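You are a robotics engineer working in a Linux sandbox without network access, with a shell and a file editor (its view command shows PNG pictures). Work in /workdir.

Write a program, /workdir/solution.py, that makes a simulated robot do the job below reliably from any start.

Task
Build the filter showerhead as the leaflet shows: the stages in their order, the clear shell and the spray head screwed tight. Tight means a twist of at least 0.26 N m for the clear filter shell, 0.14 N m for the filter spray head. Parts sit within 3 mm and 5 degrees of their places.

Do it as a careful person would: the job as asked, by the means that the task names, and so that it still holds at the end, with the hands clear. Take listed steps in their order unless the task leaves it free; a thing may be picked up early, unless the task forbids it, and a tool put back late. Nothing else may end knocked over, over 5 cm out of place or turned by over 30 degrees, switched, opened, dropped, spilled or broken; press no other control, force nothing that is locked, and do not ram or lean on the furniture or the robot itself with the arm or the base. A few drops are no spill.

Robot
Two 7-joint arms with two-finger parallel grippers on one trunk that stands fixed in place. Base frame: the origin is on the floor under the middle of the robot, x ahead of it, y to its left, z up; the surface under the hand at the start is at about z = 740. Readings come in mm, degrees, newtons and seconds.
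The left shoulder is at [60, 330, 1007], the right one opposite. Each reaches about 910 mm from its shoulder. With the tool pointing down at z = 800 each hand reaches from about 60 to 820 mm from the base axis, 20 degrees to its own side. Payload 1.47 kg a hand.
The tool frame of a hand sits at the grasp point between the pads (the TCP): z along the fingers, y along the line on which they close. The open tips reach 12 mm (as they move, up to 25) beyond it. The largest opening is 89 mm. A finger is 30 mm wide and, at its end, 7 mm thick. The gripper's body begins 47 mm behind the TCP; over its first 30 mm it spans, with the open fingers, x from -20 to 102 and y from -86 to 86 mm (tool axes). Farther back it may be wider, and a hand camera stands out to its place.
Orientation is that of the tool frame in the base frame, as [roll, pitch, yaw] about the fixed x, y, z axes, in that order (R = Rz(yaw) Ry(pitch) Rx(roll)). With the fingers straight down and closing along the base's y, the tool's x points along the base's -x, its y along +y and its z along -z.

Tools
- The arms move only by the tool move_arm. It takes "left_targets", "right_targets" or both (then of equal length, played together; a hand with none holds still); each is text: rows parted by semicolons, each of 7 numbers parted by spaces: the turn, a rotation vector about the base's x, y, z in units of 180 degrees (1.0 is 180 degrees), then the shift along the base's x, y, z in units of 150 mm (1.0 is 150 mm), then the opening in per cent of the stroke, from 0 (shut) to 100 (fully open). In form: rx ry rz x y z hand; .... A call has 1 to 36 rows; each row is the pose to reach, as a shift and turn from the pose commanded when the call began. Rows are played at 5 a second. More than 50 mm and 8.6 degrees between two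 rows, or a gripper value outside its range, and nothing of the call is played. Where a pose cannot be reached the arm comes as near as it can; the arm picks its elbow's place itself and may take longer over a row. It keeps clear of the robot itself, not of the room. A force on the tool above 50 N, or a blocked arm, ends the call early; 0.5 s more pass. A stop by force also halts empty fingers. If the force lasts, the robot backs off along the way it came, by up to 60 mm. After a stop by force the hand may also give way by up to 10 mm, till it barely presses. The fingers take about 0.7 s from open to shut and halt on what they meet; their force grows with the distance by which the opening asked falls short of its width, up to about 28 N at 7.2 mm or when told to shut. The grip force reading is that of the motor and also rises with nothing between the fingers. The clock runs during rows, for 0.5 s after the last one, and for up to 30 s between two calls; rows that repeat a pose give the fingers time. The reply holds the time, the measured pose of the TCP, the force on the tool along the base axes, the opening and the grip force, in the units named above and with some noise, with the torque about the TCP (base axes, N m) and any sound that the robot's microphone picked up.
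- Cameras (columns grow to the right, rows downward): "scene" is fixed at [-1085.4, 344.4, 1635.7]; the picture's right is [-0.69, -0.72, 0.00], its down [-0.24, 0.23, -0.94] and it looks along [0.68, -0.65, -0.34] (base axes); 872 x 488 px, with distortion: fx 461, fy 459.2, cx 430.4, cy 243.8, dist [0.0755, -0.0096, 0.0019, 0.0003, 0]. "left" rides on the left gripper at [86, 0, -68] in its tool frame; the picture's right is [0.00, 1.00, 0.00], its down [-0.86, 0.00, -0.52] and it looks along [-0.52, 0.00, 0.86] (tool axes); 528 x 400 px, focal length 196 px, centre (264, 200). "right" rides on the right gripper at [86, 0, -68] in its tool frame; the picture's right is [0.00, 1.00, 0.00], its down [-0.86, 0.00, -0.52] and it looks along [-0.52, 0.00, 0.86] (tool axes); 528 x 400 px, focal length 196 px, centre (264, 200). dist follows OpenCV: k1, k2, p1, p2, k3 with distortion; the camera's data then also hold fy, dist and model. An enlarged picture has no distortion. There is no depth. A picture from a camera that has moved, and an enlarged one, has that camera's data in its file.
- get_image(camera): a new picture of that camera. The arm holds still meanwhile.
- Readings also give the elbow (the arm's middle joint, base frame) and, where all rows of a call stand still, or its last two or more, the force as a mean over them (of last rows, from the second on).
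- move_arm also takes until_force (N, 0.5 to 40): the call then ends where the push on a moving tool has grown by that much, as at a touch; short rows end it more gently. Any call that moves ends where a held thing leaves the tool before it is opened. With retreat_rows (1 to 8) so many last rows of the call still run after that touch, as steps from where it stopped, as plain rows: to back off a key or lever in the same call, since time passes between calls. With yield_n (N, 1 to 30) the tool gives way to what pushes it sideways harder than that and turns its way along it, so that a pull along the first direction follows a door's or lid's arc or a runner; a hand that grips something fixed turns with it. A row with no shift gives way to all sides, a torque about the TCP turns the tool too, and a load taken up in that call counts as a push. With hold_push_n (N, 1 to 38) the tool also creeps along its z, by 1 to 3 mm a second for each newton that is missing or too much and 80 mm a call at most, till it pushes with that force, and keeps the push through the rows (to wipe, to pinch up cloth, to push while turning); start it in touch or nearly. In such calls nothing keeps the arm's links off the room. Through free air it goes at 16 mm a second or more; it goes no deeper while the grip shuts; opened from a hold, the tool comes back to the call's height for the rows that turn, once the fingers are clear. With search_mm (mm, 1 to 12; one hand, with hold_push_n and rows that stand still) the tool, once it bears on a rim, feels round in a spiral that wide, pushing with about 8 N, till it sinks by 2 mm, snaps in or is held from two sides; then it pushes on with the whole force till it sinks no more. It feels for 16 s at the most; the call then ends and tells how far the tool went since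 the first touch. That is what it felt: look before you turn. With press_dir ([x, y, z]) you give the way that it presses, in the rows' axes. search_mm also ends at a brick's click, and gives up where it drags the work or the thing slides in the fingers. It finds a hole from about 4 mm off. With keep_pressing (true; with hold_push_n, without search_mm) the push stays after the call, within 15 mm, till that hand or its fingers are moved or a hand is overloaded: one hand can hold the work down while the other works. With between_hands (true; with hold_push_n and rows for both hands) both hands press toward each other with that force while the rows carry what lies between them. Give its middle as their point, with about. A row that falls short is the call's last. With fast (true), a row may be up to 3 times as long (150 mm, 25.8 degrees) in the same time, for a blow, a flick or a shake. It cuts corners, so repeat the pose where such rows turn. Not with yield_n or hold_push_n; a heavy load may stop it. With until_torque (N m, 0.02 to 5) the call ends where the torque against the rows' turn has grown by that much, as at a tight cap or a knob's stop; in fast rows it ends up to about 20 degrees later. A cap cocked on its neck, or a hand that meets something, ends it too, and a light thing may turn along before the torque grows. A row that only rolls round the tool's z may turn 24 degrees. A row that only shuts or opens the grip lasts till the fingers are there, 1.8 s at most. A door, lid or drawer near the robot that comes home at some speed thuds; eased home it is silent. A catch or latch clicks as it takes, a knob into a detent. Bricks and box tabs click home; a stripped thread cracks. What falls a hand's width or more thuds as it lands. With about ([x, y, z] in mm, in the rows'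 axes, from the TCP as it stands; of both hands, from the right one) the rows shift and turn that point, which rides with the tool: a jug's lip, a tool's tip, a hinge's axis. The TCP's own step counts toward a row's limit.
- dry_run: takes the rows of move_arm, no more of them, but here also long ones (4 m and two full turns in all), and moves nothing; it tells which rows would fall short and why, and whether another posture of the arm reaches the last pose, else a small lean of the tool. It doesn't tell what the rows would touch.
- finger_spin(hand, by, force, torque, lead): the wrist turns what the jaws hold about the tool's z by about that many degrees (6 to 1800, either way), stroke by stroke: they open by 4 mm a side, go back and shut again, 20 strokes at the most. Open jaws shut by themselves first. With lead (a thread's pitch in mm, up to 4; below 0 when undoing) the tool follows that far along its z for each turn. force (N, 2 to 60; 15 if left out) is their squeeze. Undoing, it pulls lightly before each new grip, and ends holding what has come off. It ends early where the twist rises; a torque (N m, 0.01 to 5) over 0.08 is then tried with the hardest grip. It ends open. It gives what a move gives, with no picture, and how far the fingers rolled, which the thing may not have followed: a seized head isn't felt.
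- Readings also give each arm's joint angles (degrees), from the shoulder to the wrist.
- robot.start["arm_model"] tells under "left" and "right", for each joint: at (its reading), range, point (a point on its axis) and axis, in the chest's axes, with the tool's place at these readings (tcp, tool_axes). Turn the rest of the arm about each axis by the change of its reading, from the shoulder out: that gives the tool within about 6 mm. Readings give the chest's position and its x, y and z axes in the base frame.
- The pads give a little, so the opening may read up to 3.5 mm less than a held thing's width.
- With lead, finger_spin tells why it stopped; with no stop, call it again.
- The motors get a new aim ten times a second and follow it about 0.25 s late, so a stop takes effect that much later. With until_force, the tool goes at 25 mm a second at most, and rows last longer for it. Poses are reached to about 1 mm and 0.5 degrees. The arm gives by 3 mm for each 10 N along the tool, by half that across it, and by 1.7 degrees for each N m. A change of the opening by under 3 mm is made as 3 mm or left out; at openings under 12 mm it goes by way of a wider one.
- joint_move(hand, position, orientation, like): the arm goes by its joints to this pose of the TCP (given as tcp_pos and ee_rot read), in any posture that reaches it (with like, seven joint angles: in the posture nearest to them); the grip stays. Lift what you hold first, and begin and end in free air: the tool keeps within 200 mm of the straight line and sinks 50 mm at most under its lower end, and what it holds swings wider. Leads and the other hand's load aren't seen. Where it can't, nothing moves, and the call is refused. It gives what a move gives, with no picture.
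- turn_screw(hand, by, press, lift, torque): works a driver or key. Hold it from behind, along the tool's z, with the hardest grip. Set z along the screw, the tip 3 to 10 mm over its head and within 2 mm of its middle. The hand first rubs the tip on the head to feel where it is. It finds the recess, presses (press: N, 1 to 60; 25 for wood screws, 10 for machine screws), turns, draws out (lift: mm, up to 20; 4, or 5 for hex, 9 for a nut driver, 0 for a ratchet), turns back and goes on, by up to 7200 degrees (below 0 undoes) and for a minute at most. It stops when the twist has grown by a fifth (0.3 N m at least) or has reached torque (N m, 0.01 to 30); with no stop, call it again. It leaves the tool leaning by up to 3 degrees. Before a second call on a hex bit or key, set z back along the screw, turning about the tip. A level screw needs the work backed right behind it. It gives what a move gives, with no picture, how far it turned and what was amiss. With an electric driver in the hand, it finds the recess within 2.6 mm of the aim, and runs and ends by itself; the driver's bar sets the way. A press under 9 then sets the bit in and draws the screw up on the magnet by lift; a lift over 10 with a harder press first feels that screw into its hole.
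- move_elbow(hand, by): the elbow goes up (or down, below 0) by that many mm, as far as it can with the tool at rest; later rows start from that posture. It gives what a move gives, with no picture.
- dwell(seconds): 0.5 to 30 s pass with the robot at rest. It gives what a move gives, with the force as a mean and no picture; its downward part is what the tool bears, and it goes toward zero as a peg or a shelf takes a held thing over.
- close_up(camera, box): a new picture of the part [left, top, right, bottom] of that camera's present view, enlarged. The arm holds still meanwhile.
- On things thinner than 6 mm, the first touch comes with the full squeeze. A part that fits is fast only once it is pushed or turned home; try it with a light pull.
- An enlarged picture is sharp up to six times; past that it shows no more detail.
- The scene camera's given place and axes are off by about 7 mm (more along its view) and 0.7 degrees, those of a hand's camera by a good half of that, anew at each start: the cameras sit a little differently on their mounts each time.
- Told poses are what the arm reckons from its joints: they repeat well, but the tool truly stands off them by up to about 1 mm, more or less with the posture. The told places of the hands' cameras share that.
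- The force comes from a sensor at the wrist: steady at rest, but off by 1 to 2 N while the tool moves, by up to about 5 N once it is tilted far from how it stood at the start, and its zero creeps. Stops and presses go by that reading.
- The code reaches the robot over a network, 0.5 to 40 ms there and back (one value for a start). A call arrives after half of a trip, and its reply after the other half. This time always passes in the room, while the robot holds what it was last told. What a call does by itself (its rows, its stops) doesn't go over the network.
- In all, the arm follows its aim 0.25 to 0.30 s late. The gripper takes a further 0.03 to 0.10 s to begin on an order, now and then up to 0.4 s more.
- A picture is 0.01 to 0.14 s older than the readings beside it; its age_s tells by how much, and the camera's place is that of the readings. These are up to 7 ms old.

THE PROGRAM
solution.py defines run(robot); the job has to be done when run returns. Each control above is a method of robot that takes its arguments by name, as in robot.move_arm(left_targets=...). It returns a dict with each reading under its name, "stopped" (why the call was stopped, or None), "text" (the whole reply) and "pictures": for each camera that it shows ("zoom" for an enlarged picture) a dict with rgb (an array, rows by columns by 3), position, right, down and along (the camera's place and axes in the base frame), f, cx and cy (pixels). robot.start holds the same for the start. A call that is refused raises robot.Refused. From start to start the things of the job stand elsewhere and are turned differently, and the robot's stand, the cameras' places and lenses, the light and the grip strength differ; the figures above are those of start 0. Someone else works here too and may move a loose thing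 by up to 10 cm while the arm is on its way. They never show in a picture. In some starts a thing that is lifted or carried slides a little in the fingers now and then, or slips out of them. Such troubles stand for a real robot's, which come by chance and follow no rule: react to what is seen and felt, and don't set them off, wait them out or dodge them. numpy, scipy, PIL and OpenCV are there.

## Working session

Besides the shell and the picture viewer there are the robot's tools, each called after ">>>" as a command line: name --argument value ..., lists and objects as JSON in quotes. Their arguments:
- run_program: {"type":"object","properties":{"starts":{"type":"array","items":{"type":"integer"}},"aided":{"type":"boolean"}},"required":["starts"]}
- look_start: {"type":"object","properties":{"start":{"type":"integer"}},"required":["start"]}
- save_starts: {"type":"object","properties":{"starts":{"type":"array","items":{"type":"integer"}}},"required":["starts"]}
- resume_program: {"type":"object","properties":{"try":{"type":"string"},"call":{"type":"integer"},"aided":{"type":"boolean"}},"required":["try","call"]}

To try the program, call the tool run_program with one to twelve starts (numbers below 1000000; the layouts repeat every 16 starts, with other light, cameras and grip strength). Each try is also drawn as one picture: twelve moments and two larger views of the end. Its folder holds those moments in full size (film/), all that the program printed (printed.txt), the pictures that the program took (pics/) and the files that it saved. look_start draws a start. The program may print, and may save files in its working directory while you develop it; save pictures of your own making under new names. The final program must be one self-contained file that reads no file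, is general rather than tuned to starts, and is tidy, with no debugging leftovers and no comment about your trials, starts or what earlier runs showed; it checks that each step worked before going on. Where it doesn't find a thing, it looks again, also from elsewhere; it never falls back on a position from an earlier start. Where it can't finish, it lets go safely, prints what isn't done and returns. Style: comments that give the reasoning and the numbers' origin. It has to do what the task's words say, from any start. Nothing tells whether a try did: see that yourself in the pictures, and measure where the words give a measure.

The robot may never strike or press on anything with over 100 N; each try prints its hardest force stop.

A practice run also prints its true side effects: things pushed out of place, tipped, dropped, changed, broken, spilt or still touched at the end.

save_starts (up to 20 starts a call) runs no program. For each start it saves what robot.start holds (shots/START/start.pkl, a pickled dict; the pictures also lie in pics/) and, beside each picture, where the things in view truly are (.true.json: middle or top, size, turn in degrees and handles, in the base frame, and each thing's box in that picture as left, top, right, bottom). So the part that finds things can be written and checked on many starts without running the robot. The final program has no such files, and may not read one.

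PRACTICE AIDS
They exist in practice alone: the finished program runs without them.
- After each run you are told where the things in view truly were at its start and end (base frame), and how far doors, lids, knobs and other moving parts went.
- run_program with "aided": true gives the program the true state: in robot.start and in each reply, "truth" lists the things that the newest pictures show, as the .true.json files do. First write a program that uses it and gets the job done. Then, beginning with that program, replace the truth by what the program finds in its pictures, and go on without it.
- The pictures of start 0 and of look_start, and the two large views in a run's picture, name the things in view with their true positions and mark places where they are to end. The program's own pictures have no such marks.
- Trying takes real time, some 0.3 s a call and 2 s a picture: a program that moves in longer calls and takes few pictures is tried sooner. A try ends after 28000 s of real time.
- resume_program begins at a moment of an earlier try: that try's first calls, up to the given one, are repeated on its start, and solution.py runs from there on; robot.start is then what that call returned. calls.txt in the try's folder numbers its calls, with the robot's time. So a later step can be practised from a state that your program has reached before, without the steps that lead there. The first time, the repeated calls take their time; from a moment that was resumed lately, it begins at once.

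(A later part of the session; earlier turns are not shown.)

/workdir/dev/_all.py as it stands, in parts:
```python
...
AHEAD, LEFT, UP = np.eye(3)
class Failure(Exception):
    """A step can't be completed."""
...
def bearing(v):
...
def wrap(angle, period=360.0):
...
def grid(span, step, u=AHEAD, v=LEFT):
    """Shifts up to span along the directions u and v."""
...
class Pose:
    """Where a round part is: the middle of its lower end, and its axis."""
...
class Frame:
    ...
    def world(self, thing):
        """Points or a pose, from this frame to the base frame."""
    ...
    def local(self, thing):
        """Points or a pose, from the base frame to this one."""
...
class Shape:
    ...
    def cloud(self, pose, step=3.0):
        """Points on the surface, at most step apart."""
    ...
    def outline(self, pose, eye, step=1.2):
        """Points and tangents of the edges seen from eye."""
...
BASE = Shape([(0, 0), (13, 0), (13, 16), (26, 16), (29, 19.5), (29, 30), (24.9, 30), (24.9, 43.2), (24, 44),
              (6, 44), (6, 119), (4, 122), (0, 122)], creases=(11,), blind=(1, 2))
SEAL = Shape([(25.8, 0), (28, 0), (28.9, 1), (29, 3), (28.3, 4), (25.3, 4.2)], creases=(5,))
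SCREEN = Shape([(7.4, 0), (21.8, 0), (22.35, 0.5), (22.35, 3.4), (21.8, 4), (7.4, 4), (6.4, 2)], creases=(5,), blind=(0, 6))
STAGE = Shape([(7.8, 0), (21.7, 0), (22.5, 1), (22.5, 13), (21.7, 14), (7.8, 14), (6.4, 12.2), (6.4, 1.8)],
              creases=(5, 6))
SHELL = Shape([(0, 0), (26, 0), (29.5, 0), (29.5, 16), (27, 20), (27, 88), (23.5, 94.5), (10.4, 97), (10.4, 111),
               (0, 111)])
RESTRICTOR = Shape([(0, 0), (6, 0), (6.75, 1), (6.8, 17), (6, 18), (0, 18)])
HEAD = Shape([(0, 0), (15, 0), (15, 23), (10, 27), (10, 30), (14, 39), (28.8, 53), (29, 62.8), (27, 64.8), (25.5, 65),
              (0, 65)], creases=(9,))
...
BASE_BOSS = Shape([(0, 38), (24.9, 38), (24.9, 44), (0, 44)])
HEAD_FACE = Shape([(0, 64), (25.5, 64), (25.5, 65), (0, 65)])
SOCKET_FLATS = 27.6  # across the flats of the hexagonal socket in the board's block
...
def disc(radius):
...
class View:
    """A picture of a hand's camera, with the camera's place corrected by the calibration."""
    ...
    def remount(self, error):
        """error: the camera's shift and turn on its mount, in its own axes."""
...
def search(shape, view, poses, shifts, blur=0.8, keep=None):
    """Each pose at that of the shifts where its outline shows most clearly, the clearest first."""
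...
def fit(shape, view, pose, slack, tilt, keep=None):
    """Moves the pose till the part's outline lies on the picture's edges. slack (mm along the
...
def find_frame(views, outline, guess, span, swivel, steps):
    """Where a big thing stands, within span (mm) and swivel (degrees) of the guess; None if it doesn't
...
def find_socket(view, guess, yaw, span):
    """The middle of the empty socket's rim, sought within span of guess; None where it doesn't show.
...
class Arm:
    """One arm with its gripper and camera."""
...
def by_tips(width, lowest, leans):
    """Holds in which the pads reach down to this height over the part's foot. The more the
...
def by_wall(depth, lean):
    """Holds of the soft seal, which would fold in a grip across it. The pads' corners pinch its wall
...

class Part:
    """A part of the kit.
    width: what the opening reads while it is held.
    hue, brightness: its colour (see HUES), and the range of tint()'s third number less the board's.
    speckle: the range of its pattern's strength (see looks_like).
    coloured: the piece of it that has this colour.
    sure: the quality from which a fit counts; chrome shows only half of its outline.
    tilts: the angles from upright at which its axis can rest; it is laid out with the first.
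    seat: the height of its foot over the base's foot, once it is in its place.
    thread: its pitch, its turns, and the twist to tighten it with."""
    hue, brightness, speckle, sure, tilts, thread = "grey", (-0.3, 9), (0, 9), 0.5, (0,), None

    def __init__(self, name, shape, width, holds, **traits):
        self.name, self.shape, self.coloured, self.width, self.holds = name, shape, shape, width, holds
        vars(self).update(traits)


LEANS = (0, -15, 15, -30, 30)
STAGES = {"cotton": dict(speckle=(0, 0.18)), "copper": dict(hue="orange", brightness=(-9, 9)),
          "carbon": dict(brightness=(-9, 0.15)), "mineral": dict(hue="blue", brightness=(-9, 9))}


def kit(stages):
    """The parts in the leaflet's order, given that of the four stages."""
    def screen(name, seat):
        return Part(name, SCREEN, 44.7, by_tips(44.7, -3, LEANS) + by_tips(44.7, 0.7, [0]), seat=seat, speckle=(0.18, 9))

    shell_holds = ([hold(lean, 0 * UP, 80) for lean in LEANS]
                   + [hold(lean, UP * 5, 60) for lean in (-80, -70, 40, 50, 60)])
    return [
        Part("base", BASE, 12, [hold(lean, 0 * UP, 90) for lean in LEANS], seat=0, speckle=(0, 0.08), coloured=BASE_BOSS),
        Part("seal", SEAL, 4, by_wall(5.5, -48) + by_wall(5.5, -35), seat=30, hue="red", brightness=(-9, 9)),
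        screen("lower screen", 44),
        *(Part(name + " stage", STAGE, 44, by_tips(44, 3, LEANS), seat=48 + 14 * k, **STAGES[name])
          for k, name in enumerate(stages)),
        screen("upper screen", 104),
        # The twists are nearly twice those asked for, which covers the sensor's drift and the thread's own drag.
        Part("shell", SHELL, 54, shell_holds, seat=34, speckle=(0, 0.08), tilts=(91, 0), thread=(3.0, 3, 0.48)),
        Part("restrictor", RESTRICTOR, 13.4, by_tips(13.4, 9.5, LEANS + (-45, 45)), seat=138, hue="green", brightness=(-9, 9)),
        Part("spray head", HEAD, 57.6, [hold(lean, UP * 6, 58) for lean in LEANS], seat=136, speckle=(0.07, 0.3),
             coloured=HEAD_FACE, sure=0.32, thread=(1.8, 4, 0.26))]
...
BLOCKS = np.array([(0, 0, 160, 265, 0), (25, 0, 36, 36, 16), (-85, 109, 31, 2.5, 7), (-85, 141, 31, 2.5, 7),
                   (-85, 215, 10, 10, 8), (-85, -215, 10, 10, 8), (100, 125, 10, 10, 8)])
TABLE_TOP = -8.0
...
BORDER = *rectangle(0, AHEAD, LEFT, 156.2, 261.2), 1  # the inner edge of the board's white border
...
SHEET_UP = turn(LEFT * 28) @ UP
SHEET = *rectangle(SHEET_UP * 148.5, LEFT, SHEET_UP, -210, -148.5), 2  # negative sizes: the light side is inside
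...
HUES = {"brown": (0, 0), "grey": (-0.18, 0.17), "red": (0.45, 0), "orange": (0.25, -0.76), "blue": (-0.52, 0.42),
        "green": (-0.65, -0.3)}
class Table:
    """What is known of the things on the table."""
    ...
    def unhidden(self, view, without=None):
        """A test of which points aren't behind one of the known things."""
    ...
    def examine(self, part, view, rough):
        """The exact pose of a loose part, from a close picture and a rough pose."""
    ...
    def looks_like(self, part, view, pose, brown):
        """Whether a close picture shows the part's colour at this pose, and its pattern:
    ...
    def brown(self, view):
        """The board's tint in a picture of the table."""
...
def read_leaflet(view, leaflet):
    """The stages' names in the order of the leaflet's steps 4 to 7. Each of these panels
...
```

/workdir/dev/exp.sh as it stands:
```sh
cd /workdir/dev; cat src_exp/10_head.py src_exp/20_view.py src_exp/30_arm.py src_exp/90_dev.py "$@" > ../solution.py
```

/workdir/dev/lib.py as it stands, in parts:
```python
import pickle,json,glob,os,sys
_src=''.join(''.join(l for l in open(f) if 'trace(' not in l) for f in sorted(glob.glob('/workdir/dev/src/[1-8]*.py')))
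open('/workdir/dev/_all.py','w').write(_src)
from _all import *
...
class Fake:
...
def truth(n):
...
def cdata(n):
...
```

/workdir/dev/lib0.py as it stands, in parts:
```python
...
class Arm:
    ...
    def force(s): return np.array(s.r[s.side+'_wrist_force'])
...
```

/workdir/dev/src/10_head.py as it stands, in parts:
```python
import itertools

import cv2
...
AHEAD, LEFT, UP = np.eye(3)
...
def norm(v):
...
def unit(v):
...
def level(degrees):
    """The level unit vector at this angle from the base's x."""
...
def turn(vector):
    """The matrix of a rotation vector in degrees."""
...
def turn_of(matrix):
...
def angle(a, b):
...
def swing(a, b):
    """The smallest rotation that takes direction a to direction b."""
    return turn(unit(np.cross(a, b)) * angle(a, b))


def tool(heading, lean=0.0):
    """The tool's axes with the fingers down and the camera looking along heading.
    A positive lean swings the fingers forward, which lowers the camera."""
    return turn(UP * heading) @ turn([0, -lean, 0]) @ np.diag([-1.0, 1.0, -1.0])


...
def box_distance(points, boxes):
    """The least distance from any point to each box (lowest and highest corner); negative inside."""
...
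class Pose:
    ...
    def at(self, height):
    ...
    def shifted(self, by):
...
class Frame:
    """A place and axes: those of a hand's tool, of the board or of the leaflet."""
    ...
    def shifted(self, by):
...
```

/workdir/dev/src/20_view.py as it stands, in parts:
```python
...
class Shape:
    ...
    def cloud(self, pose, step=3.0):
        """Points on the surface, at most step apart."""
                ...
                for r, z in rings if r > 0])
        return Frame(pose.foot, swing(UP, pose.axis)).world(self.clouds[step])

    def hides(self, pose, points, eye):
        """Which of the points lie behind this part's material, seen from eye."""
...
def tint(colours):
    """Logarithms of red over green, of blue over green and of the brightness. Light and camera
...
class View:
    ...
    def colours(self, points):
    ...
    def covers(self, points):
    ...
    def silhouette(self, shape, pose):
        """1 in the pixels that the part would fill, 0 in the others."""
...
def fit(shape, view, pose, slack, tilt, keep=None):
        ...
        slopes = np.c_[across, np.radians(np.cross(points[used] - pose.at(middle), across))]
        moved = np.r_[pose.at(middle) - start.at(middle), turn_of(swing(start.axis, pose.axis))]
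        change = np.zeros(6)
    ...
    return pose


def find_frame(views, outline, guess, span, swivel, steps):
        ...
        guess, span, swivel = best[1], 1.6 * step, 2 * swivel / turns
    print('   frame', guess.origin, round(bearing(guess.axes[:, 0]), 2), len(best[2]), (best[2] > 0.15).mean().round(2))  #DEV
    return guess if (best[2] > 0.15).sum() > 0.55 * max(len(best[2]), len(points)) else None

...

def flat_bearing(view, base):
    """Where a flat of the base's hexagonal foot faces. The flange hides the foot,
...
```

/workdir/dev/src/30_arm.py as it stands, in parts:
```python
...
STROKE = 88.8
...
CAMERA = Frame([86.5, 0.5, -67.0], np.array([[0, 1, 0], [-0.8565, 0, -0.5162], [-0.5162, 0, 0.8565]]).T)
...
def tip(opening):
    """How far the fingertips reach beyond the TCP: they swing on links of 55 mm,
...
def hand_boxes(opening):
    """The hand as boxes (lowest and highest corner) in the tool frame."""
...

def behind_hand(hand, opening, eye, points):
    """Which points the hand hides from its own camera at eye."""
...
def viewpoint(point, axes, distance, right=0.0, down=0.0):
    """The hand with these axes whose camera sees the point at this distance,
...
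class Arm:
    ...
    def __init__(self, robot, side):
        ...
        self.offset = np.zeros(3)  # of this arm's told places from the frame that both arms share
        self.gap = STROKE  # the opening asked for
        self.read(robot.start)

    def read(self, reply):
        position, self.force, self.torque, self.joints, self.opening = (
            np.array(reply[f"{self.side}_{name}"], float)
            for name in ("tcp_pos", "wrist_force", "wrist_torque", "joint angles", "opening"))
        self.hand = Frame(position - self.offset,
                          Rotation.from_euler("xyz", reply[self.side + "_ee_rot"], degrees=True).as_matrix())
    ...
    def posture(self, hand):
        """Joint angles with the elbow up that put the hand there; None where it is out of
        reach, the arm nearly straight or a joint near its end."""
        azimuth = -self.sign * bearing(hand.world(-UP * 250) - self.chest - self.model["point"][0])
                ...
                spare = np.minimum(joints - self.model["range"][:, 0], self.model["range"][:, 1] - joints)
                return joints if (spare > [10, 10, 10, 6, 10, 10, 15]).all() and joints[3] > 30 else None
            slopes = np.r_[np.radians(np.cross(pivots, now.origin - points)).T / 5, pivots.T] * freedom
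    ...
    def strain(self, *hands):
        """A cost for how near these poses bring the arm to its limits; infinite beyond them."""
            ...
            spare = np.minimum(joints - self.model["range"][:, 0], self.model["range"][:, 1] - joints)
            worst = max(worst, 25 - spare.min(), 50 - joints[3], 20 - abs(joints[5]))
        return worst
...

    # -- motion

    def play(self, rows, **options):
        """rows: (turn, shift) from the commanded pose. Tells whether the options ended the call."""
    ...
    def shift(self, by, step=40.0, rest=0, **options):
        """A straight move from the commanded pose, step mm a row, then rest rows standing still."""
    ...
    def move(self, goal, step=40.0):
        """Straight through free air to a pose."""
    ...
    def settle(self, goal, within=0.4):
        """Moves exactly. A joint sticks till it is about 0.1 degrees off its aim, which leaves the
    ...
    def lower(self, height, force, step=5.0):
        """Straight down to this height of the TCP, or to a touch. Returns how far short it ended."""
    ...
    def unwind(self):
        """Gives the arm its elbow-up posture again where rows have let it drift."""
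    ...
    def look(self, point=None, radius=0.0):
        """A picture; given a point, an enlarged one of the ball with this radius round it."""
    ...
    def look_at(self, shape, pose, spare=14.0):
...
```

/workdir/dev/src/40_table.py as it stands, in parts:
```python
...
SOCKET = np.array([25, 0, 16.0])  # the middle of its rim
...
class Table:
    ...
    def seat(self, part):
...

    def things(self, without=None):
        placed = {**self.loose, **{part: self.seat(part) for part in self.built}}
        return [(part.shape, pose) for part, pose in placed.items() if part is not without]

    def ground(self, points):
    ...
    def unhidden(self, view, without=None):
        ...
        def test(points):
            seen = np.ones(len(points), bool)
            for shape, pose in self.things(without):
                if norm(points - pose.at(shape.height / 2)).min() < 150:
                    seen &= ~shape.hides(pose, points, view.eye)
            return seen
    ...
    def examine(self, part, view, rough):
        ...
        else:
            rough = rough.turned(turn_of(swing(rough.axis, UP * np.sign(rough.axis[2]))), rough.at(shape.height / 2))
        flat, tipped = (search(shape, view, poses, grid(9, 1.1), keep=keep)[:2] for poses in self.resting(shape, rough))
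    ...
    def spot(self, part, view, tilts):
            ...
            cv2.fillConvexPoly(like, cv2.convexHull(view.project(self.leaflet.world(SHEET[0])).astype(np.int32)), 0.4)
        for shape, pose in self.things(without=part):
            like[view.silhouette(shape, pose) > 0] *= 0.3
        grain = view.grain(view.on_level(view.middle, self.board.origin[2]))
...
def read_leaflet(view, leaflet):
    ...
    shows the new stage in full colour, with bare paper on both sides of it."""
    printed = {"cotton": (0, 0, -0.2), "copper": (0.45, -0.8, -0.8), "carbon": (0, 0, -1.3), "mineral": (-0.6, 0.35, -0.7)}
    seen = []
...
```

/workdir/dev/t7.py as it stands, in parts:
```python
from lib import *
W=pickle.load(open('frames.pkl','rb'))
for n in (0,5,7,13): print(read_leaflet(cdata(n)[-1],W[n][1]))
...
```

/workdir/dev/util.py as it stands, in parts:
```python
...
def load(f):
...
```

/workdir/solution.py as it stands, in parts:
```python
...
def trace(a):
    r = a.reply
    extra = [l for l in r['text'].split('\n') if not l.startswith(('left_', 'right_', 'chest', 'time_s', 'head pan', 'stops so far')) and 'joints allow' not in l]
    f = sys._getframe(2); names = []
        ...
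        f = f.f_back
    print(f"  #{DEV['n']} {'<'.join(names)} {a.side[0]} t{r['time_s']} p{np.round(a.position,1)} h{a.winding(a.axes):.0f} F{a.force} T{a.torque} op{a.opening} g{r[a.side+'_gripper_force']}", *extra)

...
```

View /workdir/start0/pics/000_scene.png

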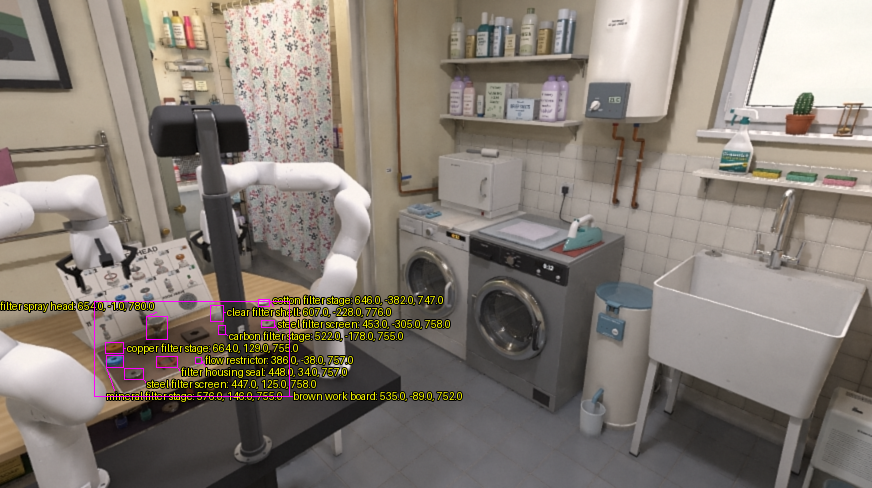

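View /workdir/start0/pics/000_left.png

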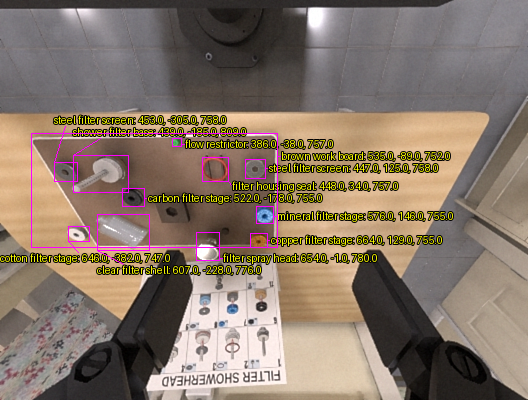

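```bash
cd /workdir/dev/src
python - <<'E'
import re
s=open('10_head.py').read()
s=s.replace('import itertools\n','import functools\nimport itertools\n')
s=s.replace('''def tool(heading''','''def basis(axis, across=None):
    """Axes with z along axis and y toward across; if that is left out, y is level."""
    if across is None:
        across = LEFT if abs(axis[2]) > 0.995 else np.cross(UP, axis)
    x = unit(np.cross(across, axis))
    return np.array([x, np.cross(axis, x), axis]).T


def tool(heading''')
s=s.replace('''    """The smallest rotation that takes direction a to direction b."""
    return turn(unit(np.cross(a, b)) * angle(a, b))''','''    """The smallest rotation, as a vector, that takes direction a to a nearby direction b."""
    return unit(np.cross(a, b)) * angle(a, b)''')
s=re.sub(r'def box_distance.*?\n\n\n','',s,flags=re.S)
open('10_head.py','w').write(s)
s=open('20_view.py').read()
s=s.replace('Frame(pose.foot, swing(UP, pose.axis))','Frame(pose.foot, basis(pose.axis))').replace('turn_of(swing(start.axis, pose.axis))','swing(start.axis, pose.axis)')
s=s[:s.index('def flat_bearing')]+'''def find_flat(view, base):
    """The direction that a flat of the base's hexagonal foot faces. The flange hides the foot,
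    but the six rows of holes in the tube stand over its flats."""
    directions = level(90 + np.arange(-48, 48, 0.5)) @ basis(base.axis, view.eye - base.foot).T
    points = base.at(np.arange(50, 108, 0.25)[:, None])[:, None] + directions * 6
    brightness = tint(view.colours(points))[view.covers(points).all(1), :, 2]
    holes = np.maximum(gaussian_filter1d(brightness, 10, axis=0) - brightness, 0).mean(0)
    return directions[30:-30][gaussian_filter1d(holes, 14)[30:-30].argmax()]


'''
s=s.replace("print('   frame'","log('   frame'")
open('20_view.py','w').write(s)
s=open('40_table.py').read()
s=s.replace('turn_of(swing(rough.axis, UP * np.sign(rough.axis[2])))','swing(rough.axis, UP * np.sign(rough.axis[2]))')
s=s.replace('''{"cotton": (0, 0, -0.2), "copper": (0.45, -0.8, -0.8), "carbon": (0, 0, -1.3), "mineral": (-0.6, 0.35, -0.7)}''','''{"cotton": (0, 0, -0.3), "copper": (0.4, -0.57, -0.8), "carbon": (0, 0, -1.3), "mineral": (-0.5, 0.35, -0.7)}''')
s=s.replace("print('","log('")
s=s.replace('''    def things(self, without=None):
        placed = {**self.loose, **{part: self.seat(part) for part in self.built}}
        return [(part.shape, pose) for part, pose in placed.items() if part is not without]
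''','''    def top(self):
        """The height of the highest point of what is built, or of the empty socket's rim."""
        return self.board.origin[2] + max([SOCKET[2]] + [part.seat + part.shape.height for part in self.built])

    def things(self, without=None):
        placed = {**self.loose, **{part: self.seat(part) for part in self.built}}
        return [(part, pose) for part, pose in placed.items() if part is not without]
''')
s=s.replace('''            for shape, pose in self.things(without):
                if norm(points - pose.at(shape.height / 2)).min() < 150:
                    seen &= ~shape.hides(pose, points, view.eye)''','''            for part, pose in self.things(without):
                if norm(points - pose.foot).min() < 200:
                    seen &= ~part.shape.hides(pose, points, view.eye)''')
s=s.replace('''        for shape, pose in self.things(without=part):
            like[view.silhouette(shape, pose) > 0] *= 0.3''','''        for other, pose in self.things(without=part):
            like[view.silhouette(other.shape, pose) > 0] *= 0.3''')
open('40_table.py','w').write(s)
E
cd ..; cat > t11.py <<'E'
from lib import *
r=Fake(6); L,R=Arm(r,'left'),Arm(r,'right')
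print(L.model['range'], L.model['point'][0], R.model['point'][0])
for S in ((420,-100),(470,-40),(610,-145),(610,60),(420,60)):
  for a in (L,R):
    print(S,a.side,end=' ')
    for w in range(0,300,20):
        h=Frame([*S,850],tool(a.sign*w,-80)); j=a.posture(h)
        if j is not None: print(f'{w}:q6={j[5]:.0f},q5={j[4]:.0f},s{a.strain(h,h.shifted(UP*90)):.0f}',end=' ')
    print()
import time;t=time.time()
for i in range(100): L.posture(Frame([500,0,850],tool(90,0)))
print((time.time()-t)/100)
E
python t11.py; grep -h "^\[" ../runs/021_start6/printed.txt | head; ls ../runs/036_start5; sed -n 1,5p ../runs/036_start5/calls.txt
```

```text
[[-175.  175.]
 [-116.  118.]
 [-175.  175.]
 [  -3.  181.]
 [-175.  175.]
 [ -95.  178.]
 [-175.  175.]] [ 60. 330.   0.] [  60. -330.    0.]
(420, -100) left 20:q6=119,q5=56,s5 40:q6=98,q5=64,s0 60:q6=84,q5=80,s0 80:q6=73,q5=102,s4 180:q6=73,q5=-102,s4 200:q6=84,q5=-80,s0 220:q6=99,q5=-64,s0 240:q6=120,q5=-56,s6 
(420, -100) right 0:q6=135,q5=26,s7 20:q6=120,q5=37,s3 40:q6=107,q5=48,s2 60:q6=94,q5=60,s4 80:q6=84,q5=77,s8 220:q6=87,q5=-72,s7 240:q6=97,q5=-57,s3 260:q6=110,q5=-45,s2 280:q6=124,q5=-34,s3 
(470, -40) left 40:q6=105,q5=60,s0 60:q6=89,q5=73,s0 80:q6=77,q5=92,s1 100:q6=69,q5=118,s10 180:q6=70,q5=-112,s8 200:q6=79,q5=-88,s0 220:q6=92,q5=-70,s0 240:q6=109,q5=-58,s0 
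(470, -40) right 20:q6=129,q5=46,s4 40:q6=109,q5=53,s0 60:q6=94,q5=66,s0 80:q6=82,q5=83,s3 200:q6=77,q5=-93,s6 220:q6=88,q5=-73,s0 240:q6=101,q5=-59,s0 260:q6=118,q5=-48,s0 
(610, -145) left 80:q6=72,q5=90,s0 100:q6=57,q5=114,s0 140:q6=-60,q5=2,s0 160:q6=47,q5=-142,s9 180:q6=58,q5=-111,s0 200:q6=73,q5=-88,s0 
(610, -145) right 60:q6=111,q5=60,s0 80:q6=92,q5=71,s0 100:q6=78,q5=89,s0 120:q6=68,q5=113,s6 160:q6=-81,q5=-2,s11 200:q6=67,q5=-117,s8 220:q6=76,q5=-92,s0 240:q6=90,q5=-73,s0 260:q6=108,q5=-61,s0 
(610, 60) left 60:q6=105,q5=65,s0 80:q6=86,q5=77,s0 100:q6=72,q5=97,s0 120:q6=63,q5=124,s8 160:q6=-76,q5=11,s6 200:q6=68,q5=-107,s1 220:q6=80,q5=-84,s0 240:q6=97,q5=-69,s0 
(610, 60) right 60:q6=97,q5=71,s3 80:q6=77,q5=86,s0 100:q6=64,q5=108,s0 120:q6=54,q5=138,s10 140:q6=-67,q5=-9,s0 180:q6=59,q5=-121,s2 200:q6=70,q5=-95,s0 220:q6=87,q5=-77,s0 
(420, 60) left 0:q6=137,q5=32,s5 20:q6=120,q5=41,s0 40:q6=105,q5=51,s0 60:q6=92,q5=65,s3 80:q6=82,q5=82,s8 200:q6=80,q5=-89,s10 220:q6=89,q5=-70,s4 240:q6=101,q5=-55,s0 260:q6=115,q5=-44,s0 280:q6=131,q5=-34,s0 
(420, 60) right 20:q6=119,q5=52,s0 40:q6=100,q5=62,s0 60:q6=86,q5=77,s0 80:q6=75,q5=98,s5 180:q6=73,q5=-104,s7 200:q6=82,q5=-82,s0 220:q6=96,q5=-65,s0 240:q6=113,q5=-54,s0 
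0.0008145999908447265
[ 33.6  57.1  23.9  51.8 -30.3  77.9 -68.9]
[609.51 -75.77 777.16] axis [-0.56 -0.83 -0.03] fit 0.86
[ -24.3   28.5   47.2  115.5   70.2   68.9 -132.8]
[ -22.1   34.3   45.1  115.1   68.6   66.4 -136.6]
[468.91 -40.91 849.82] axis [0.02 0.01 1.  ] fit 0.70
[ -17.8   46.9   40.4  112.3   65.5   61.9 -144.5]
calls.txt
film
film.png
pics
printed.txt
solution.py
views.pkl
1 2.3 s joint_move
2 4.9 s joint_move
3 4.9 s get_image
4 5.0 s get_image
5 6.6 s move_arm
```

```bash
cd /workdir/dev/src
python - <<'E'
s=open('30_arm.py').read()
s=s.replace('''def behind_hand(''','''@functools.lru_cache(maxsize=None)
def hand_cloud(opening):
    """Points on the hand's surface in the tool frame: 3 mm apart on the fingers, 7 mm elsewhere."""
    faces = []
    for low, high in hand_boxes(opening):
        ticks = [np.linspace(a, b, int((b - a) / (3 if high[2] > 0 else 7)) + 2) for a, b in zip(low, high)]
        points = np.stack(np.meshgrid(*ticks), -1).reshape(-1, 3)
        faces.append(points[((points == low) | (points == high)).any(1)])
    return np.concatenate(faces)


def behind_hand(''')
s=s.replace('''        self.gap = STROKE  # the opening asked for
''','''        self.gap = STROKE  # the opening asked for
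        self.part = self.hold = None  # what the hand holds, and its pose in the tool frame
        self.brown = None  # the board's tint in this arm's camera
''')
s=s.replace('''        position, self.force, self.torque, self.joints, self.opening = (
            np.array(reply[f"{self.side}_{name}"], float)
            for name in ("tcp_pos", "wrist_force", "wrist_torque", "joint angles", "opening"))
''','''        position, self.force, self.torque, self.joints = (
            np.array(reply[f"{self.side}_{name}"], float) for name in ("tcp_pos", "wrist_force", "wrist_torque", "joint angles"))
        self.opening = float(reply[self.side + "_opening"])
''')
s=s.replace('''reach, the arm nearly straight or a joint near its end."""''','''reach, the elbow or the wrist nearly straight or a joint near its end."""''')
s=s.replace('''.all() and joints[3] > 30 else None''','''.all() and joints[3] > 30 and joints[5] > 12 else None''')
s=s.replace("20 - abs(joints[5]))","30 - joints[5])")
s=s.replace('''    # -- motion
''','''    def cloud(self):
        """Points on the hand, at its present opening and the one asked for, and on what it holds."""
        other = self.part.shape.cloud(self.hold) if self.part else hand_cloud(round(self.gap))
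        return np.r_[hand_cloud(round(self.opening)), other]

    # -- motion
''')
open('30_arm.py','w').write(s)

s=open('35_parts.py').read()
s=s[:s.index('class Part')]+'''class Part:
    """A part of the kit.
    width: what the opening reads while it is held.
    seat: the height of its foot over the base's foot, once it is in its place.
    fall: how far above its seat it may be let go, where the hand can't reach deeper and the tube guides it.
    hue, brightness: its colour (see HUES), and the range of tint()'s third number less the board's.
    speckle: the range of its pattern's strength (see looks_like).
    coloured: the piece of it that has this colour.
    sure: the quality from which a fit counts; chrome shows only half of its outline.
    tilts: the angles from upright at which its axis can rest; it is laid out with the first."""
    fall, hue, brightness, speckle, sure, tilts, thread = 0, "grey", (-0.3, 9), (0, 9), 0.5, (0,), None

    def __init__(self, name, shape, width, holds, **traits):
        self.name, self.shape, self.coloured, self.width, self.holds = name, shape, shape, width, holds
        vars(self).update(traits)


# lead: mm a turn. length: mm from the first touch to the seat. tight: the twist that the task asks for.
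Thread = collections.namedtuple("Thread", "lead length tight")
LEANS = (0, -15, 15, -30, 30)
STAGES = {"cotton": dict(speckle=(0, 0.18)), "copper": dict(hue="orange", brightness=(-9, 9)),
          "carbon": dict(brightness=(-9, 0.15)), "mineral": dict(hue="blue", brightness=(-9, 9))}


def kit(stages):
    """The parts in the leaflet's order, given that of the four stages."""
    def screen(name, seat):
        holds = by_tips(44.7, -2, LEANS) + by_tips(44.7, 0.7, [0])  # the last is for a screen that is off its peg
        return Part(name, SCREEN, 44.7, holds, seat=seat, fall=14, speckle=(0.18, 9))

    shell_holds = [hold(lean, 0 * UP, 80) for lean in LEANS] + [hold(lean, 0 * UP, 60) for lean in (-80, -70, -60, 40, 50, 60)]
    return [
        Part("base", BASE, 12, [hold(lean, 0 * UP, 90) for lean in LEANS], seat=0, speckle=(0, 0.08), coloured=BASE_BOSS),
        Part("seal", SEAL, 4, by_wall(5.5, -48) + by_wall(5.5, -35), seat=30, fall=20, hue="red", brightness=(-9, 9)),
        screen("lower screen", 44),
        *(Part(name + " stage", STAGE, 44, by_tips(44, 3, LEANS), seat=48 + 14 * k, fall=14, **STAGES[name])
          for k, name in enumerate(stages)),
        screen("upper screen", 104),
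        Part("shell", SHELL, 54, shell_holds, seat=34, speckle=(0, 0.08), tilts=(91, 0), thread=Thread(3.0, 9, 0.26)),
        Part("restrictor", RESTRICTOR, 13.4, by_tips(13.4, 10, LEANS + (-45, 45)), seat=138, hue="green", brightness=(-9, 9)),
        Part("spray head", HEAD, 57.6, [hold(lean, UP * 6, 58) for lean in LEANS], seat=136, speckle=(0.07, 0.3),
             coloured=HEAD_FACE, sure=0.32, thread=Thread(1.8, 7, 0.14))]


'''
open('35_parts.py','w').write(s)
s=open('10_head.py').read()
s=s.replace('import functools','import collections\nimport functools')
open('10_head.py','w').write(s)
E
cat > 50_plan.py <<'E'
# ------------------------------------------------------------------ planning

class Relief:
    """The height of whatever stands on the table, in cells of a millimetre. Hands come straight
    down onto their work, so a pose is free if the hand lies above the relief."""
    SIZE = 1200
    MARGINS = {2: 80, 4: 45, 8: 15, 15: 0}  # mm kept from other things: the cost of keeping no more

    def __init__(self, table, close=()):
        """close: the parts that the hand works on. It may come as near to them as to the board."""
        self.corner = table.board.origin[:2] - self.SIZE / 2
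        near = np.full((self.SIZE, self.SIZE), table.board.origin[2] + TABLE_TOP, np.float32)
        for x, y, half_x, half_y, top in BLOCKS:
            corners = table.board.world([x, y, top] + np.sign(level(np.arange(45, 360, 90))) * [half_x, half_y, 0])
            cv2.fillConvexPoly(near, np.column_stack(self.cells(corners)[::-1]), corners[0, 2])
        others = np.zeros_like(near)
        clouds = [(near if part in close else others, part.shape.cloud(pose, 1.5) + UP) for part, pose in table.things()]
        if table.leaflet:
            clouds.append((others, table.leaflet.world(SHEET_UP * 148.5 + grid(215, 2, LEFT, SHEET_UP * 0.72) - AHEAD * 15)))
        for heights, points in clouds:
            np.maximum.at(heights, self.cells(points), points[:, 2])
        near, self.layers = cv2.dilate(near, disc(1)), {}
        for margin in self.MARGINS:
            more = margin - max(self.layers, default=0)
            others = cv2.dilate(others, disc(more)) + more
            self.layers[margin] = np.maximum(near, others)

    def cells(self, points):
        return tuple(np.clip(points[:, :2] - self.corner + 0.5, 0, self.SIZE - 1).astype(np.int32).T)

    def headroom(self, points, margin):
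        """How far the points may sink and still keep this margin."""
        return (points[:, 2] - self.layers[margin][self.cells(points)]).min()

    def crowding(self, points):
        """A cost for how near the points are to other things; infinite where they touch."""
        return min((cost for margin, cost in self.MARGINS.items() if self.headroom(points, margin) > -0.01), default=np.inf)


Plan = collections.namedtuple("Plan", "cost arm hold hand gap", defaults=[np.inf] + [None] * 4)
SPINS = np.arange(0, 360, 15)
RELEASE = 8  # mm by which the fingers open to let go


def cheapest(plans):
    return min(plans, key=lambda plan: plan.cost, default=Plan())


def hands(hold, pose, spins=SPINS):
    """The hands in which a part that is held so has this pose, one for each spin about its axis."""
    for spin in spins:
        axes = basis(pose.axis) @ turn(UP * spin) @ basis(hold.axis, LEFT).T
        yield Frame(pose.foot - axes @ hold.foot, axes)


def aligned(hand, hold, pose):
    """The hand, turned as little as can be and shifted so that the part that it holds has this pose."""
    axes = turn(swing(hand.axes @ hold.axis, pose.axis)) @ hand.axes
    return Frame(pose.foot - axes @ hold.foot, axes)


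def awkwardness(arm, hand, lift):
    """A cost for working there and lift mm higher: least with the fingers down, on the arm's own side."""
    return (arm.strain(hand, hand.shifted(UP * lift)) + 0.8 * angle(hand.axes[:, 2], -UP)
            + 0.03 * abs(arm.winding(hand) - 90) + 0.03 * (400 - arm.sign * hand.origin[1]))


def plan_placing(arm, part, hold, target, relief, spins=SPINS):
    """The best hand for letting go of the part at the target, or as little above it as there is room for."""
    def plans():
        for hand in hands(hold, target, spins):
            points = hand.world(np.r_[hand_cloud(round(part.width)), hand_cloud(round(part.width + RELEASE))])
            fall = max(0, -relief.headroom(points, 2))
            if fall <= part.fall:
                cost = fall + relief.crowding(points + UP * fall) + awkwardness(arm, hand, 35)
                yield Plan(cost, arm, hold, hand.shifted(UP * fall))
    return cheapest(plans())


def plan_grip(arm, part, hold, pose, relief):
    """The best hand and opening for taking the part in this hold."""
    def plans():
        for hand in hands(hold, pose):
            shut = hand_cloud(round(part.width + 5))  # the fingers reach deeper as they close
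            cost, gap = min((relief.crowding(hand.world(np.r_[hand_cloud(round(gap)), shut])) + extra, gap)
                            for gap, extra in ((part.width + 18, 0), (part.width + 9, 20)))
            if cost < np.inf:
                yield Plan(cost + awkwardness(arm, hand, HOVER), arm, hold, hand, gap)
    return cheapest(plans())


def plan_transfer(table, arms, part):
    """The best grip on a loose part among those in which it can also be put in its place."""
    around_part, around_seat = Relief(table, [part]), Relief(table, table.built)

    def plans():
        for arm, (rank, hold) in itertools.product(arms, enumerate(part.holds)):
            placing = plan_placing(arm, part, hold, table.seat(part), around_seat)
            if placing.cost < np.inf:
                grip = plan_grip(arm, part, hold, table.loose[part], around_part)
                yield grip._replace(cost=grip.cost + placing.cost + 2 * rank)
    return cheapest(plans())


E
cat > 55_bench.py <<'E'
# ------------------------------------------------------- moving and looking

HOVER = 70  # mm over a grip at which the fingertips clear every part
# Lookouts over each half of the board: the camera's shift ahead and outward, and the radius in view.
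LOOKOUTS = ((0, 250, 250), (-100, 190, 300), (40, 340, 450), (-60, 280, 450))
# Winding, lean, distance and the target's place in the picture; the last ones stand in for those that fail.
CALIBRATION_VIEWS = ((90, -30, 400, 0, 0), (20, 0, 260, 0, 0), (90, 10, 270, 0, -35), (135, -20, 280, 35, 0),
                     (135, -20, 280, -35, 0), (180, -10, 400, 0, -20), (250, 0, 260, 0, 0), (170, -25, 260, 0, 0),
                     (210, 15, 270, 0, -30), (290, 10, 280, 0, -10), (140, -35, 330, 0, 0), (45, -15, 300, 0, 0),
                     (0, 10, 290, 0, -20), (110, -35, 270, 0, 10))


class Bench:
    """Both arms, and what they know of the table. One arm works at a time."""

    def __init__(self, robot):
        self.arms = Arm(robot, "left"), Arm(robot, "right")
        self.arm = self.arms[0]
        self.table, self.parts = None, []

    # -- moving

    def travel(self, arm, goal):
        """Straight up, across and straight down to the goal, as low as leaves 15 mm to spare."""
        relief, points, way = Relief(self.table), arm.cloud(), [arm.hand] + arm.way(arm.hand, goal, 10)
        needed = np.array([-relief.headroom(hand.world(points), 15) for hand in way])
        needed = np.maximum(needed, [15 - relief.headroom(hand.world(points), 2) for hand in way])
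        for first, last in sorted(itertools.product(range(0, 200, 10), repeat=2), key=sum):
            lifts = np.linspace(first, last, len(way))
            if (lifts >= needed).all() and arm.strain(*[h.shifted(UP * z) for h, z in zip(way, lifts)][:0:-4]) < np.inf:
                if first:
                    arm.move(arm.hand.shifted(UP * first), step=15)
                arm.move(goal.shifted(UP * last))
                if last:
                    arm.move(goal, step=15)
                return
        raise Failure("the arm has no free way")

    def park(self, arm):
        """In front of its own shoulder, out of the other arm's way."""
        rest = Frame([330, arm.sign * 430, self.table.board.origin[2] + 320], tool(arm.sign * 60))
        if norm(arm.hand.origin - rest.origin) > 20:
            self.travel(arm, rest)
            arm.unwind()

    def use(self, arm):
        self.park(self.arms[arm is self.arms[0]])
        self.arm = arm
        return arm

    def vantage(self, points, candidates):
        """Goes to the first of these hands that is free and whose camera has the points in sight.
        Tells whether there was one."""
        arm, relief = self.arm, Relief(self.table)
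        for hand in candidates:
            eye, q = hand.world(CAMERA.origin), CAMERA.local(hand.local(points))
            seen = (abs(q[:, :2]) < 0.9 * q[:, 2:]).all(1) & ~behind_hand(hand, arm.opening, eye, points)
            for part, pose in [*self.table.loose.items()] + ([(arm.part, hand.world(arm.hold))] if arm.part else []):
                seen &= ~part.shape.hides(pose, points, eye)
            if seen.mean() > 0.9 and relief.headroom(hand.world(arm.cloud()), 15) > 0 and arm.strain(hand) < np.inf:
                self.travel(arm, hand)
                return True
        return False

    # -- getting to know the place

    def prepare(self):
        self.find_board()
        self.parts = kit(self.read_steps())
        sockets = [self.calibrate(self.use(arm)) for arm in self.arms]
        shared, board = np.mean(sockets, 0), self.table.board
        for arm, socket in zip(self.arms, sockets):
            arm.offset, arm.hand = socket - shared, arm.hand.shifted(shared - socket)
        self.table.board = board.shifted(shared - board.world(SOCKET))

    def lookout(self, arm, middle, ahead, outward):
        """The camera looks straight down from 440 mm over the board, higher than the leaflet stands."""
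        axes = tool(arm.sign * 90, -28)
        eye = np.minimum(middle, [520, np.inf, np.inf]) + [ahead, arm.sign * outward, 440]
        return Frame(eye - axes @ CAMERA.origin, axes)

    def find_board(self):
        """Anywhere on the table (z = 740) that both arms reach."""
        guess = Frame([480, 0, 740 - TABLE_TOP], np.eye(3))
        for ahead, outward, _ in LOOKOUTS:
            for arm in self.arms:
                arm.move(self.lookout(arm, guess.origin, ahead, outward))
                arm.unwind()
            views = [arm.look() for arm in self.arms]
            board = find_frame(views, BORDER, guess, 240, 15, (10,))
            if board:
                self.table = Table(board)
                return
        raise Failure("the work board isn't in sight")

    def read_steps(self):
        """Finds the leaflet behind the board and reads the order of the stages from it."""
        board = self.table.board
        middle = board.world(np.array([300, 0, 125]))
        for arm in sorted(self.arms, key=lambda arm: -arm.sign * middle[1]):
            self.travel(self.use(arm), viewpoint(middle, tool(0, 25), 480, 0, -12))
            view = arm.look(middle, 240)
            self.table.leaflet = find_frame([view], SHEET, board.shifted([220, 0, TABLE_TOP]), 140, 25, (10, 3.3, 1.1))
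            if self.table.leaflet:
                return read_leaflet(view, self.table.leaflet)
        raise Failure("the leaflet isn't in sight")

    def calibrate(self, arm):
        """Finds how the camera sits on its mount, from views of the socket (or of the base, should
        that stand in it already) from all sides. Returns where this arm reckons the socket to be."""
        guess, yaw = self.table.board.world(SOCKET), bearing(self.table.board.axes[:, 0])
        seen = []
        for winding, lean, *place in CALIBRATION_VIEWS:
            if len(seen) < 8 and self.vantage(guess[None], [viewpoint(guess, tool(arm.sign * winding, lean), *place)]):
                view = arm.look(guess + UP * 10, 55)
                socket = find_socket(view, guess, yaw, 20)
                if socket is None:
                    for pose in search(BASE, view, [Pose(guess - UP * (SOCKET[2] + z)) for z in (-10, -5, 0, 5, 10)], grid(20, 1))[:1]:
                        pose = fit(BASE, view, pose, (10, 10, 10), 0.5)
                        log('   base in socket?', pose)  #DEV
                        if pose.quality > 0.6:
                            socket, self.table.built = pose.at(SOCKET[2]), self.parts[:1]
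                if socket is not None:
                    seen.append((view, (socket - view.eye) @ view.axes))
        if len(seen) < 5:
            raise Failure("the board's socket isn't in sight")

        def errors(unknowns):
            rows = [unknowns[:3] / 5, unknowns[3:6] / 0.5]  # the mount's stated errors, in mm and degrees
            for view, point in seen:
                view.remount(unknowns[:6])
                error = (unknowns[6:] - view.eye) @ view.axes - point
                # A view tells the direction to 0.25 mm, the distance about seven times worse.
                rows.append((error - 0.85 * unit(point) * (error @ unit(point))) / 0.25)
            return np.concatenate(rows)

        solution = least_squares(errors, np.r_[np.zeros(6), guess], loss="soft_l1").x
        log('CAL', arm.side, len(seen), solution, norm(errors(solution)[6:].reshape(-1, 3)) / 4)  #DEV
        arm.mount_error = solution[:6]
        return solution[6:]

    # -- finding things

    def survey(self, wanted):
        """Looks where the board and the loose parts are by now, from more lookouts while a wanted part is missing."""
        table = self.table
        for attempt, (ahead, outward, radius) in enumerate(LOOKOUTS):
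            for arm in sorted(self.arms, key=lambda arm: arm is not self.arm):
                self.travel(arm, self.lookout(arm, table.board.origin, ahead, outward))
            views = {arm: arm.look(table.board.world(LEFT * arm.sign * 170), radius) for arm in self.arms}
            table.board = (find_frame(views.values(), BORDER, table.board, 12, 2, (3, 1))
                           or find_frame(views.values(), BORDER, table.board, 120, 20, (10, 3, 1)) or table.board)
            for arm, view in views.items():
                arm.brown = table.brown(view)
            table.loose = {part: pose for part, pose in table.loose.items()
                           if any(table.still_there(part, view, arm.brown) for arm, view in views.items())}
            # The pale parts are told apart best in this order: the most marked pattern first, cotton last.
            for part in sorted(self.parts, key=lambda part: [HEAD, SCREEN, SHELL, BASE, part.shape].index(part.shape)):
                if part not in table.built and part not in table.loose:
                    self.identify(part, views, part.tilts if attempt else part.tilts[:1])
            if all(part in table.loose for part in wanted):
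                return

    def identify(self, part, views, tilts):
        """Takes a close look at the patches that might be the part, and notes the best."""
        table, best = self.table, Pose(0 * UP, quality=part.sure)
        patches = [(rough, arm) for arm, view in views.items() for rough in table.spot(part, view, tilts)]
        for rough, arm in sorted(patches, key=lambda patch: -patch[0].quality)[:6]:
            view = arm.look(rough.at(part.shape.height / 2), 70)
            pose = table.examine(part, view, rough)
            log('   candidate', part.name, rough, '->', pose, versus(part, pose))  #DEV
            if pose.quality > best.quality and table.looks_like(part, view, pose, arm.brown):
                best = table.loose[part] = pose
                if pose.quality > part.sure + 0.2:
                    break

    def inspect(self, part):
        """The exact pose of a loose part that the hand is over."""
        arm, table = self.arm, self.table
        view = arm.look_at(part.shape, table.loose[part])
        pose = table.examine(part, view, table.loose[part])
        log('INSPECT', part.name, table.loose[part], '->', pose, versus(part, pose))  #DEV
        if pose.quality < part.sure:
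            raise Failure(f"the {part.name} isn't where it was")
        table.loose[part] = pose
        return pose, view

    def locate_stack(self, over):
        """Looks, from as near to this hand as the view is free, exactly where the next part has to go."""
        arm, table = self.arm, self.table
        socket, last = table.board.world(SOCKET), table.built[-1] if table.built else None
        rim = table.seat(last).at(last.shape.height) if last else socket
        points = rim + level(np.arange(0, 360, 20)) * (last.shape.radius if last else SOCKET_FLATS / 2 + 4)
        if not self.vantage(points, (over.shifted(by) for by in sorted(grid(200, 20), key=norm))):
            raise Failure("there is no free view of the work")
        if last:
            view, seat = arm.look_at(last.shape, table.seat(last)), table.seat(last)
            keep = table.unhidden(view, last)
            pose = fit(last.shape, view, (search(last.shape, view, [seat], grid(6, 0.75), keep=keep) + [seat])[0], (2, 2, 0.4), 0.1, keep)
            log('LOCATE', last.name, pose.foot - seat.foot, pose, versus(last, pose))  #DEV
            off = pose.foot - seat.foot if pose.quality > last.sure else None
        else:
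            found = find_socket(arm.look(socket, 30), socket, bearing(table.board.axes[:, 0]), 6)
            log('LOCATE socket', socket, found)  #DEV
            off = None if found is None else found - socket
        if off is None:
            raise Failure("the work isn't where it was")
        table.board = table.board.shifted(off * [1, 1, 0])

    def check_hold(self):
        """Looks how the part sits in the fingers: it may have slid along the pads or pivoted between them."""
        arm, shape = self.arm, self.arm.part.shape
        expected, (x, y, z) = arm.hand.world(arm.hold), arm.hand.axes.T
        view = arm.look_at(shape, expected, 18)
        pivot = expected.at(np.clip((arm.hand.origin - expected.foot) @ expected.axis, 0, shape.height))
        slid = search(shape, view, [expected.turned(y * by, pivot) for by in range(-21, 22, 3)], grid(10, 1, x, z))
        fits = [fit(shape, view, expected, (0.7, 0.7, 0.7), 1)] + [fit(shape, view, pose, (3, 3, 3), 4) for pose in slid[:3]]
        pose = max(fits, key=lambda pose: pose.quality + 0.06 * (pose is fits[0]))
        log('HOLD', arm.part.name, expected, '->', pose, versus(arm.part, pose), '|', *fits)  #DEV
        if pose.quality < 0.8 * arm.part.sure:
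            raise Failure(f"the {arm.part.name} doesn't sit in the fingers as it should")
        arm.hold = arm.hand.local(pose)
        return view

    def height_on_stack(self, part):
        """How far above its seat the part sits on what is built; None if it isn't there."""
        arm, table, seat = self.arm, self.table, self.table.seat(part)
        highest = table.top() - seat.foot[2] + 2
        middle, rim = seat.at(part.shape.height / 2), level(np.arange(0, 360, 20)) * part.shape.radius
        for winding in (90, 20, 190):
            if self.vantage(middle + rim, (viewpoint(middle, tool(arm.sign * (winding + by), lean), 240)
                                           for lean in (15, 0) for by in (0, -30, 30))):
                view = arm.look(middle + UP * highest / 3, part.shape.radius + 14 + (highest + part.shape.height) / 3)
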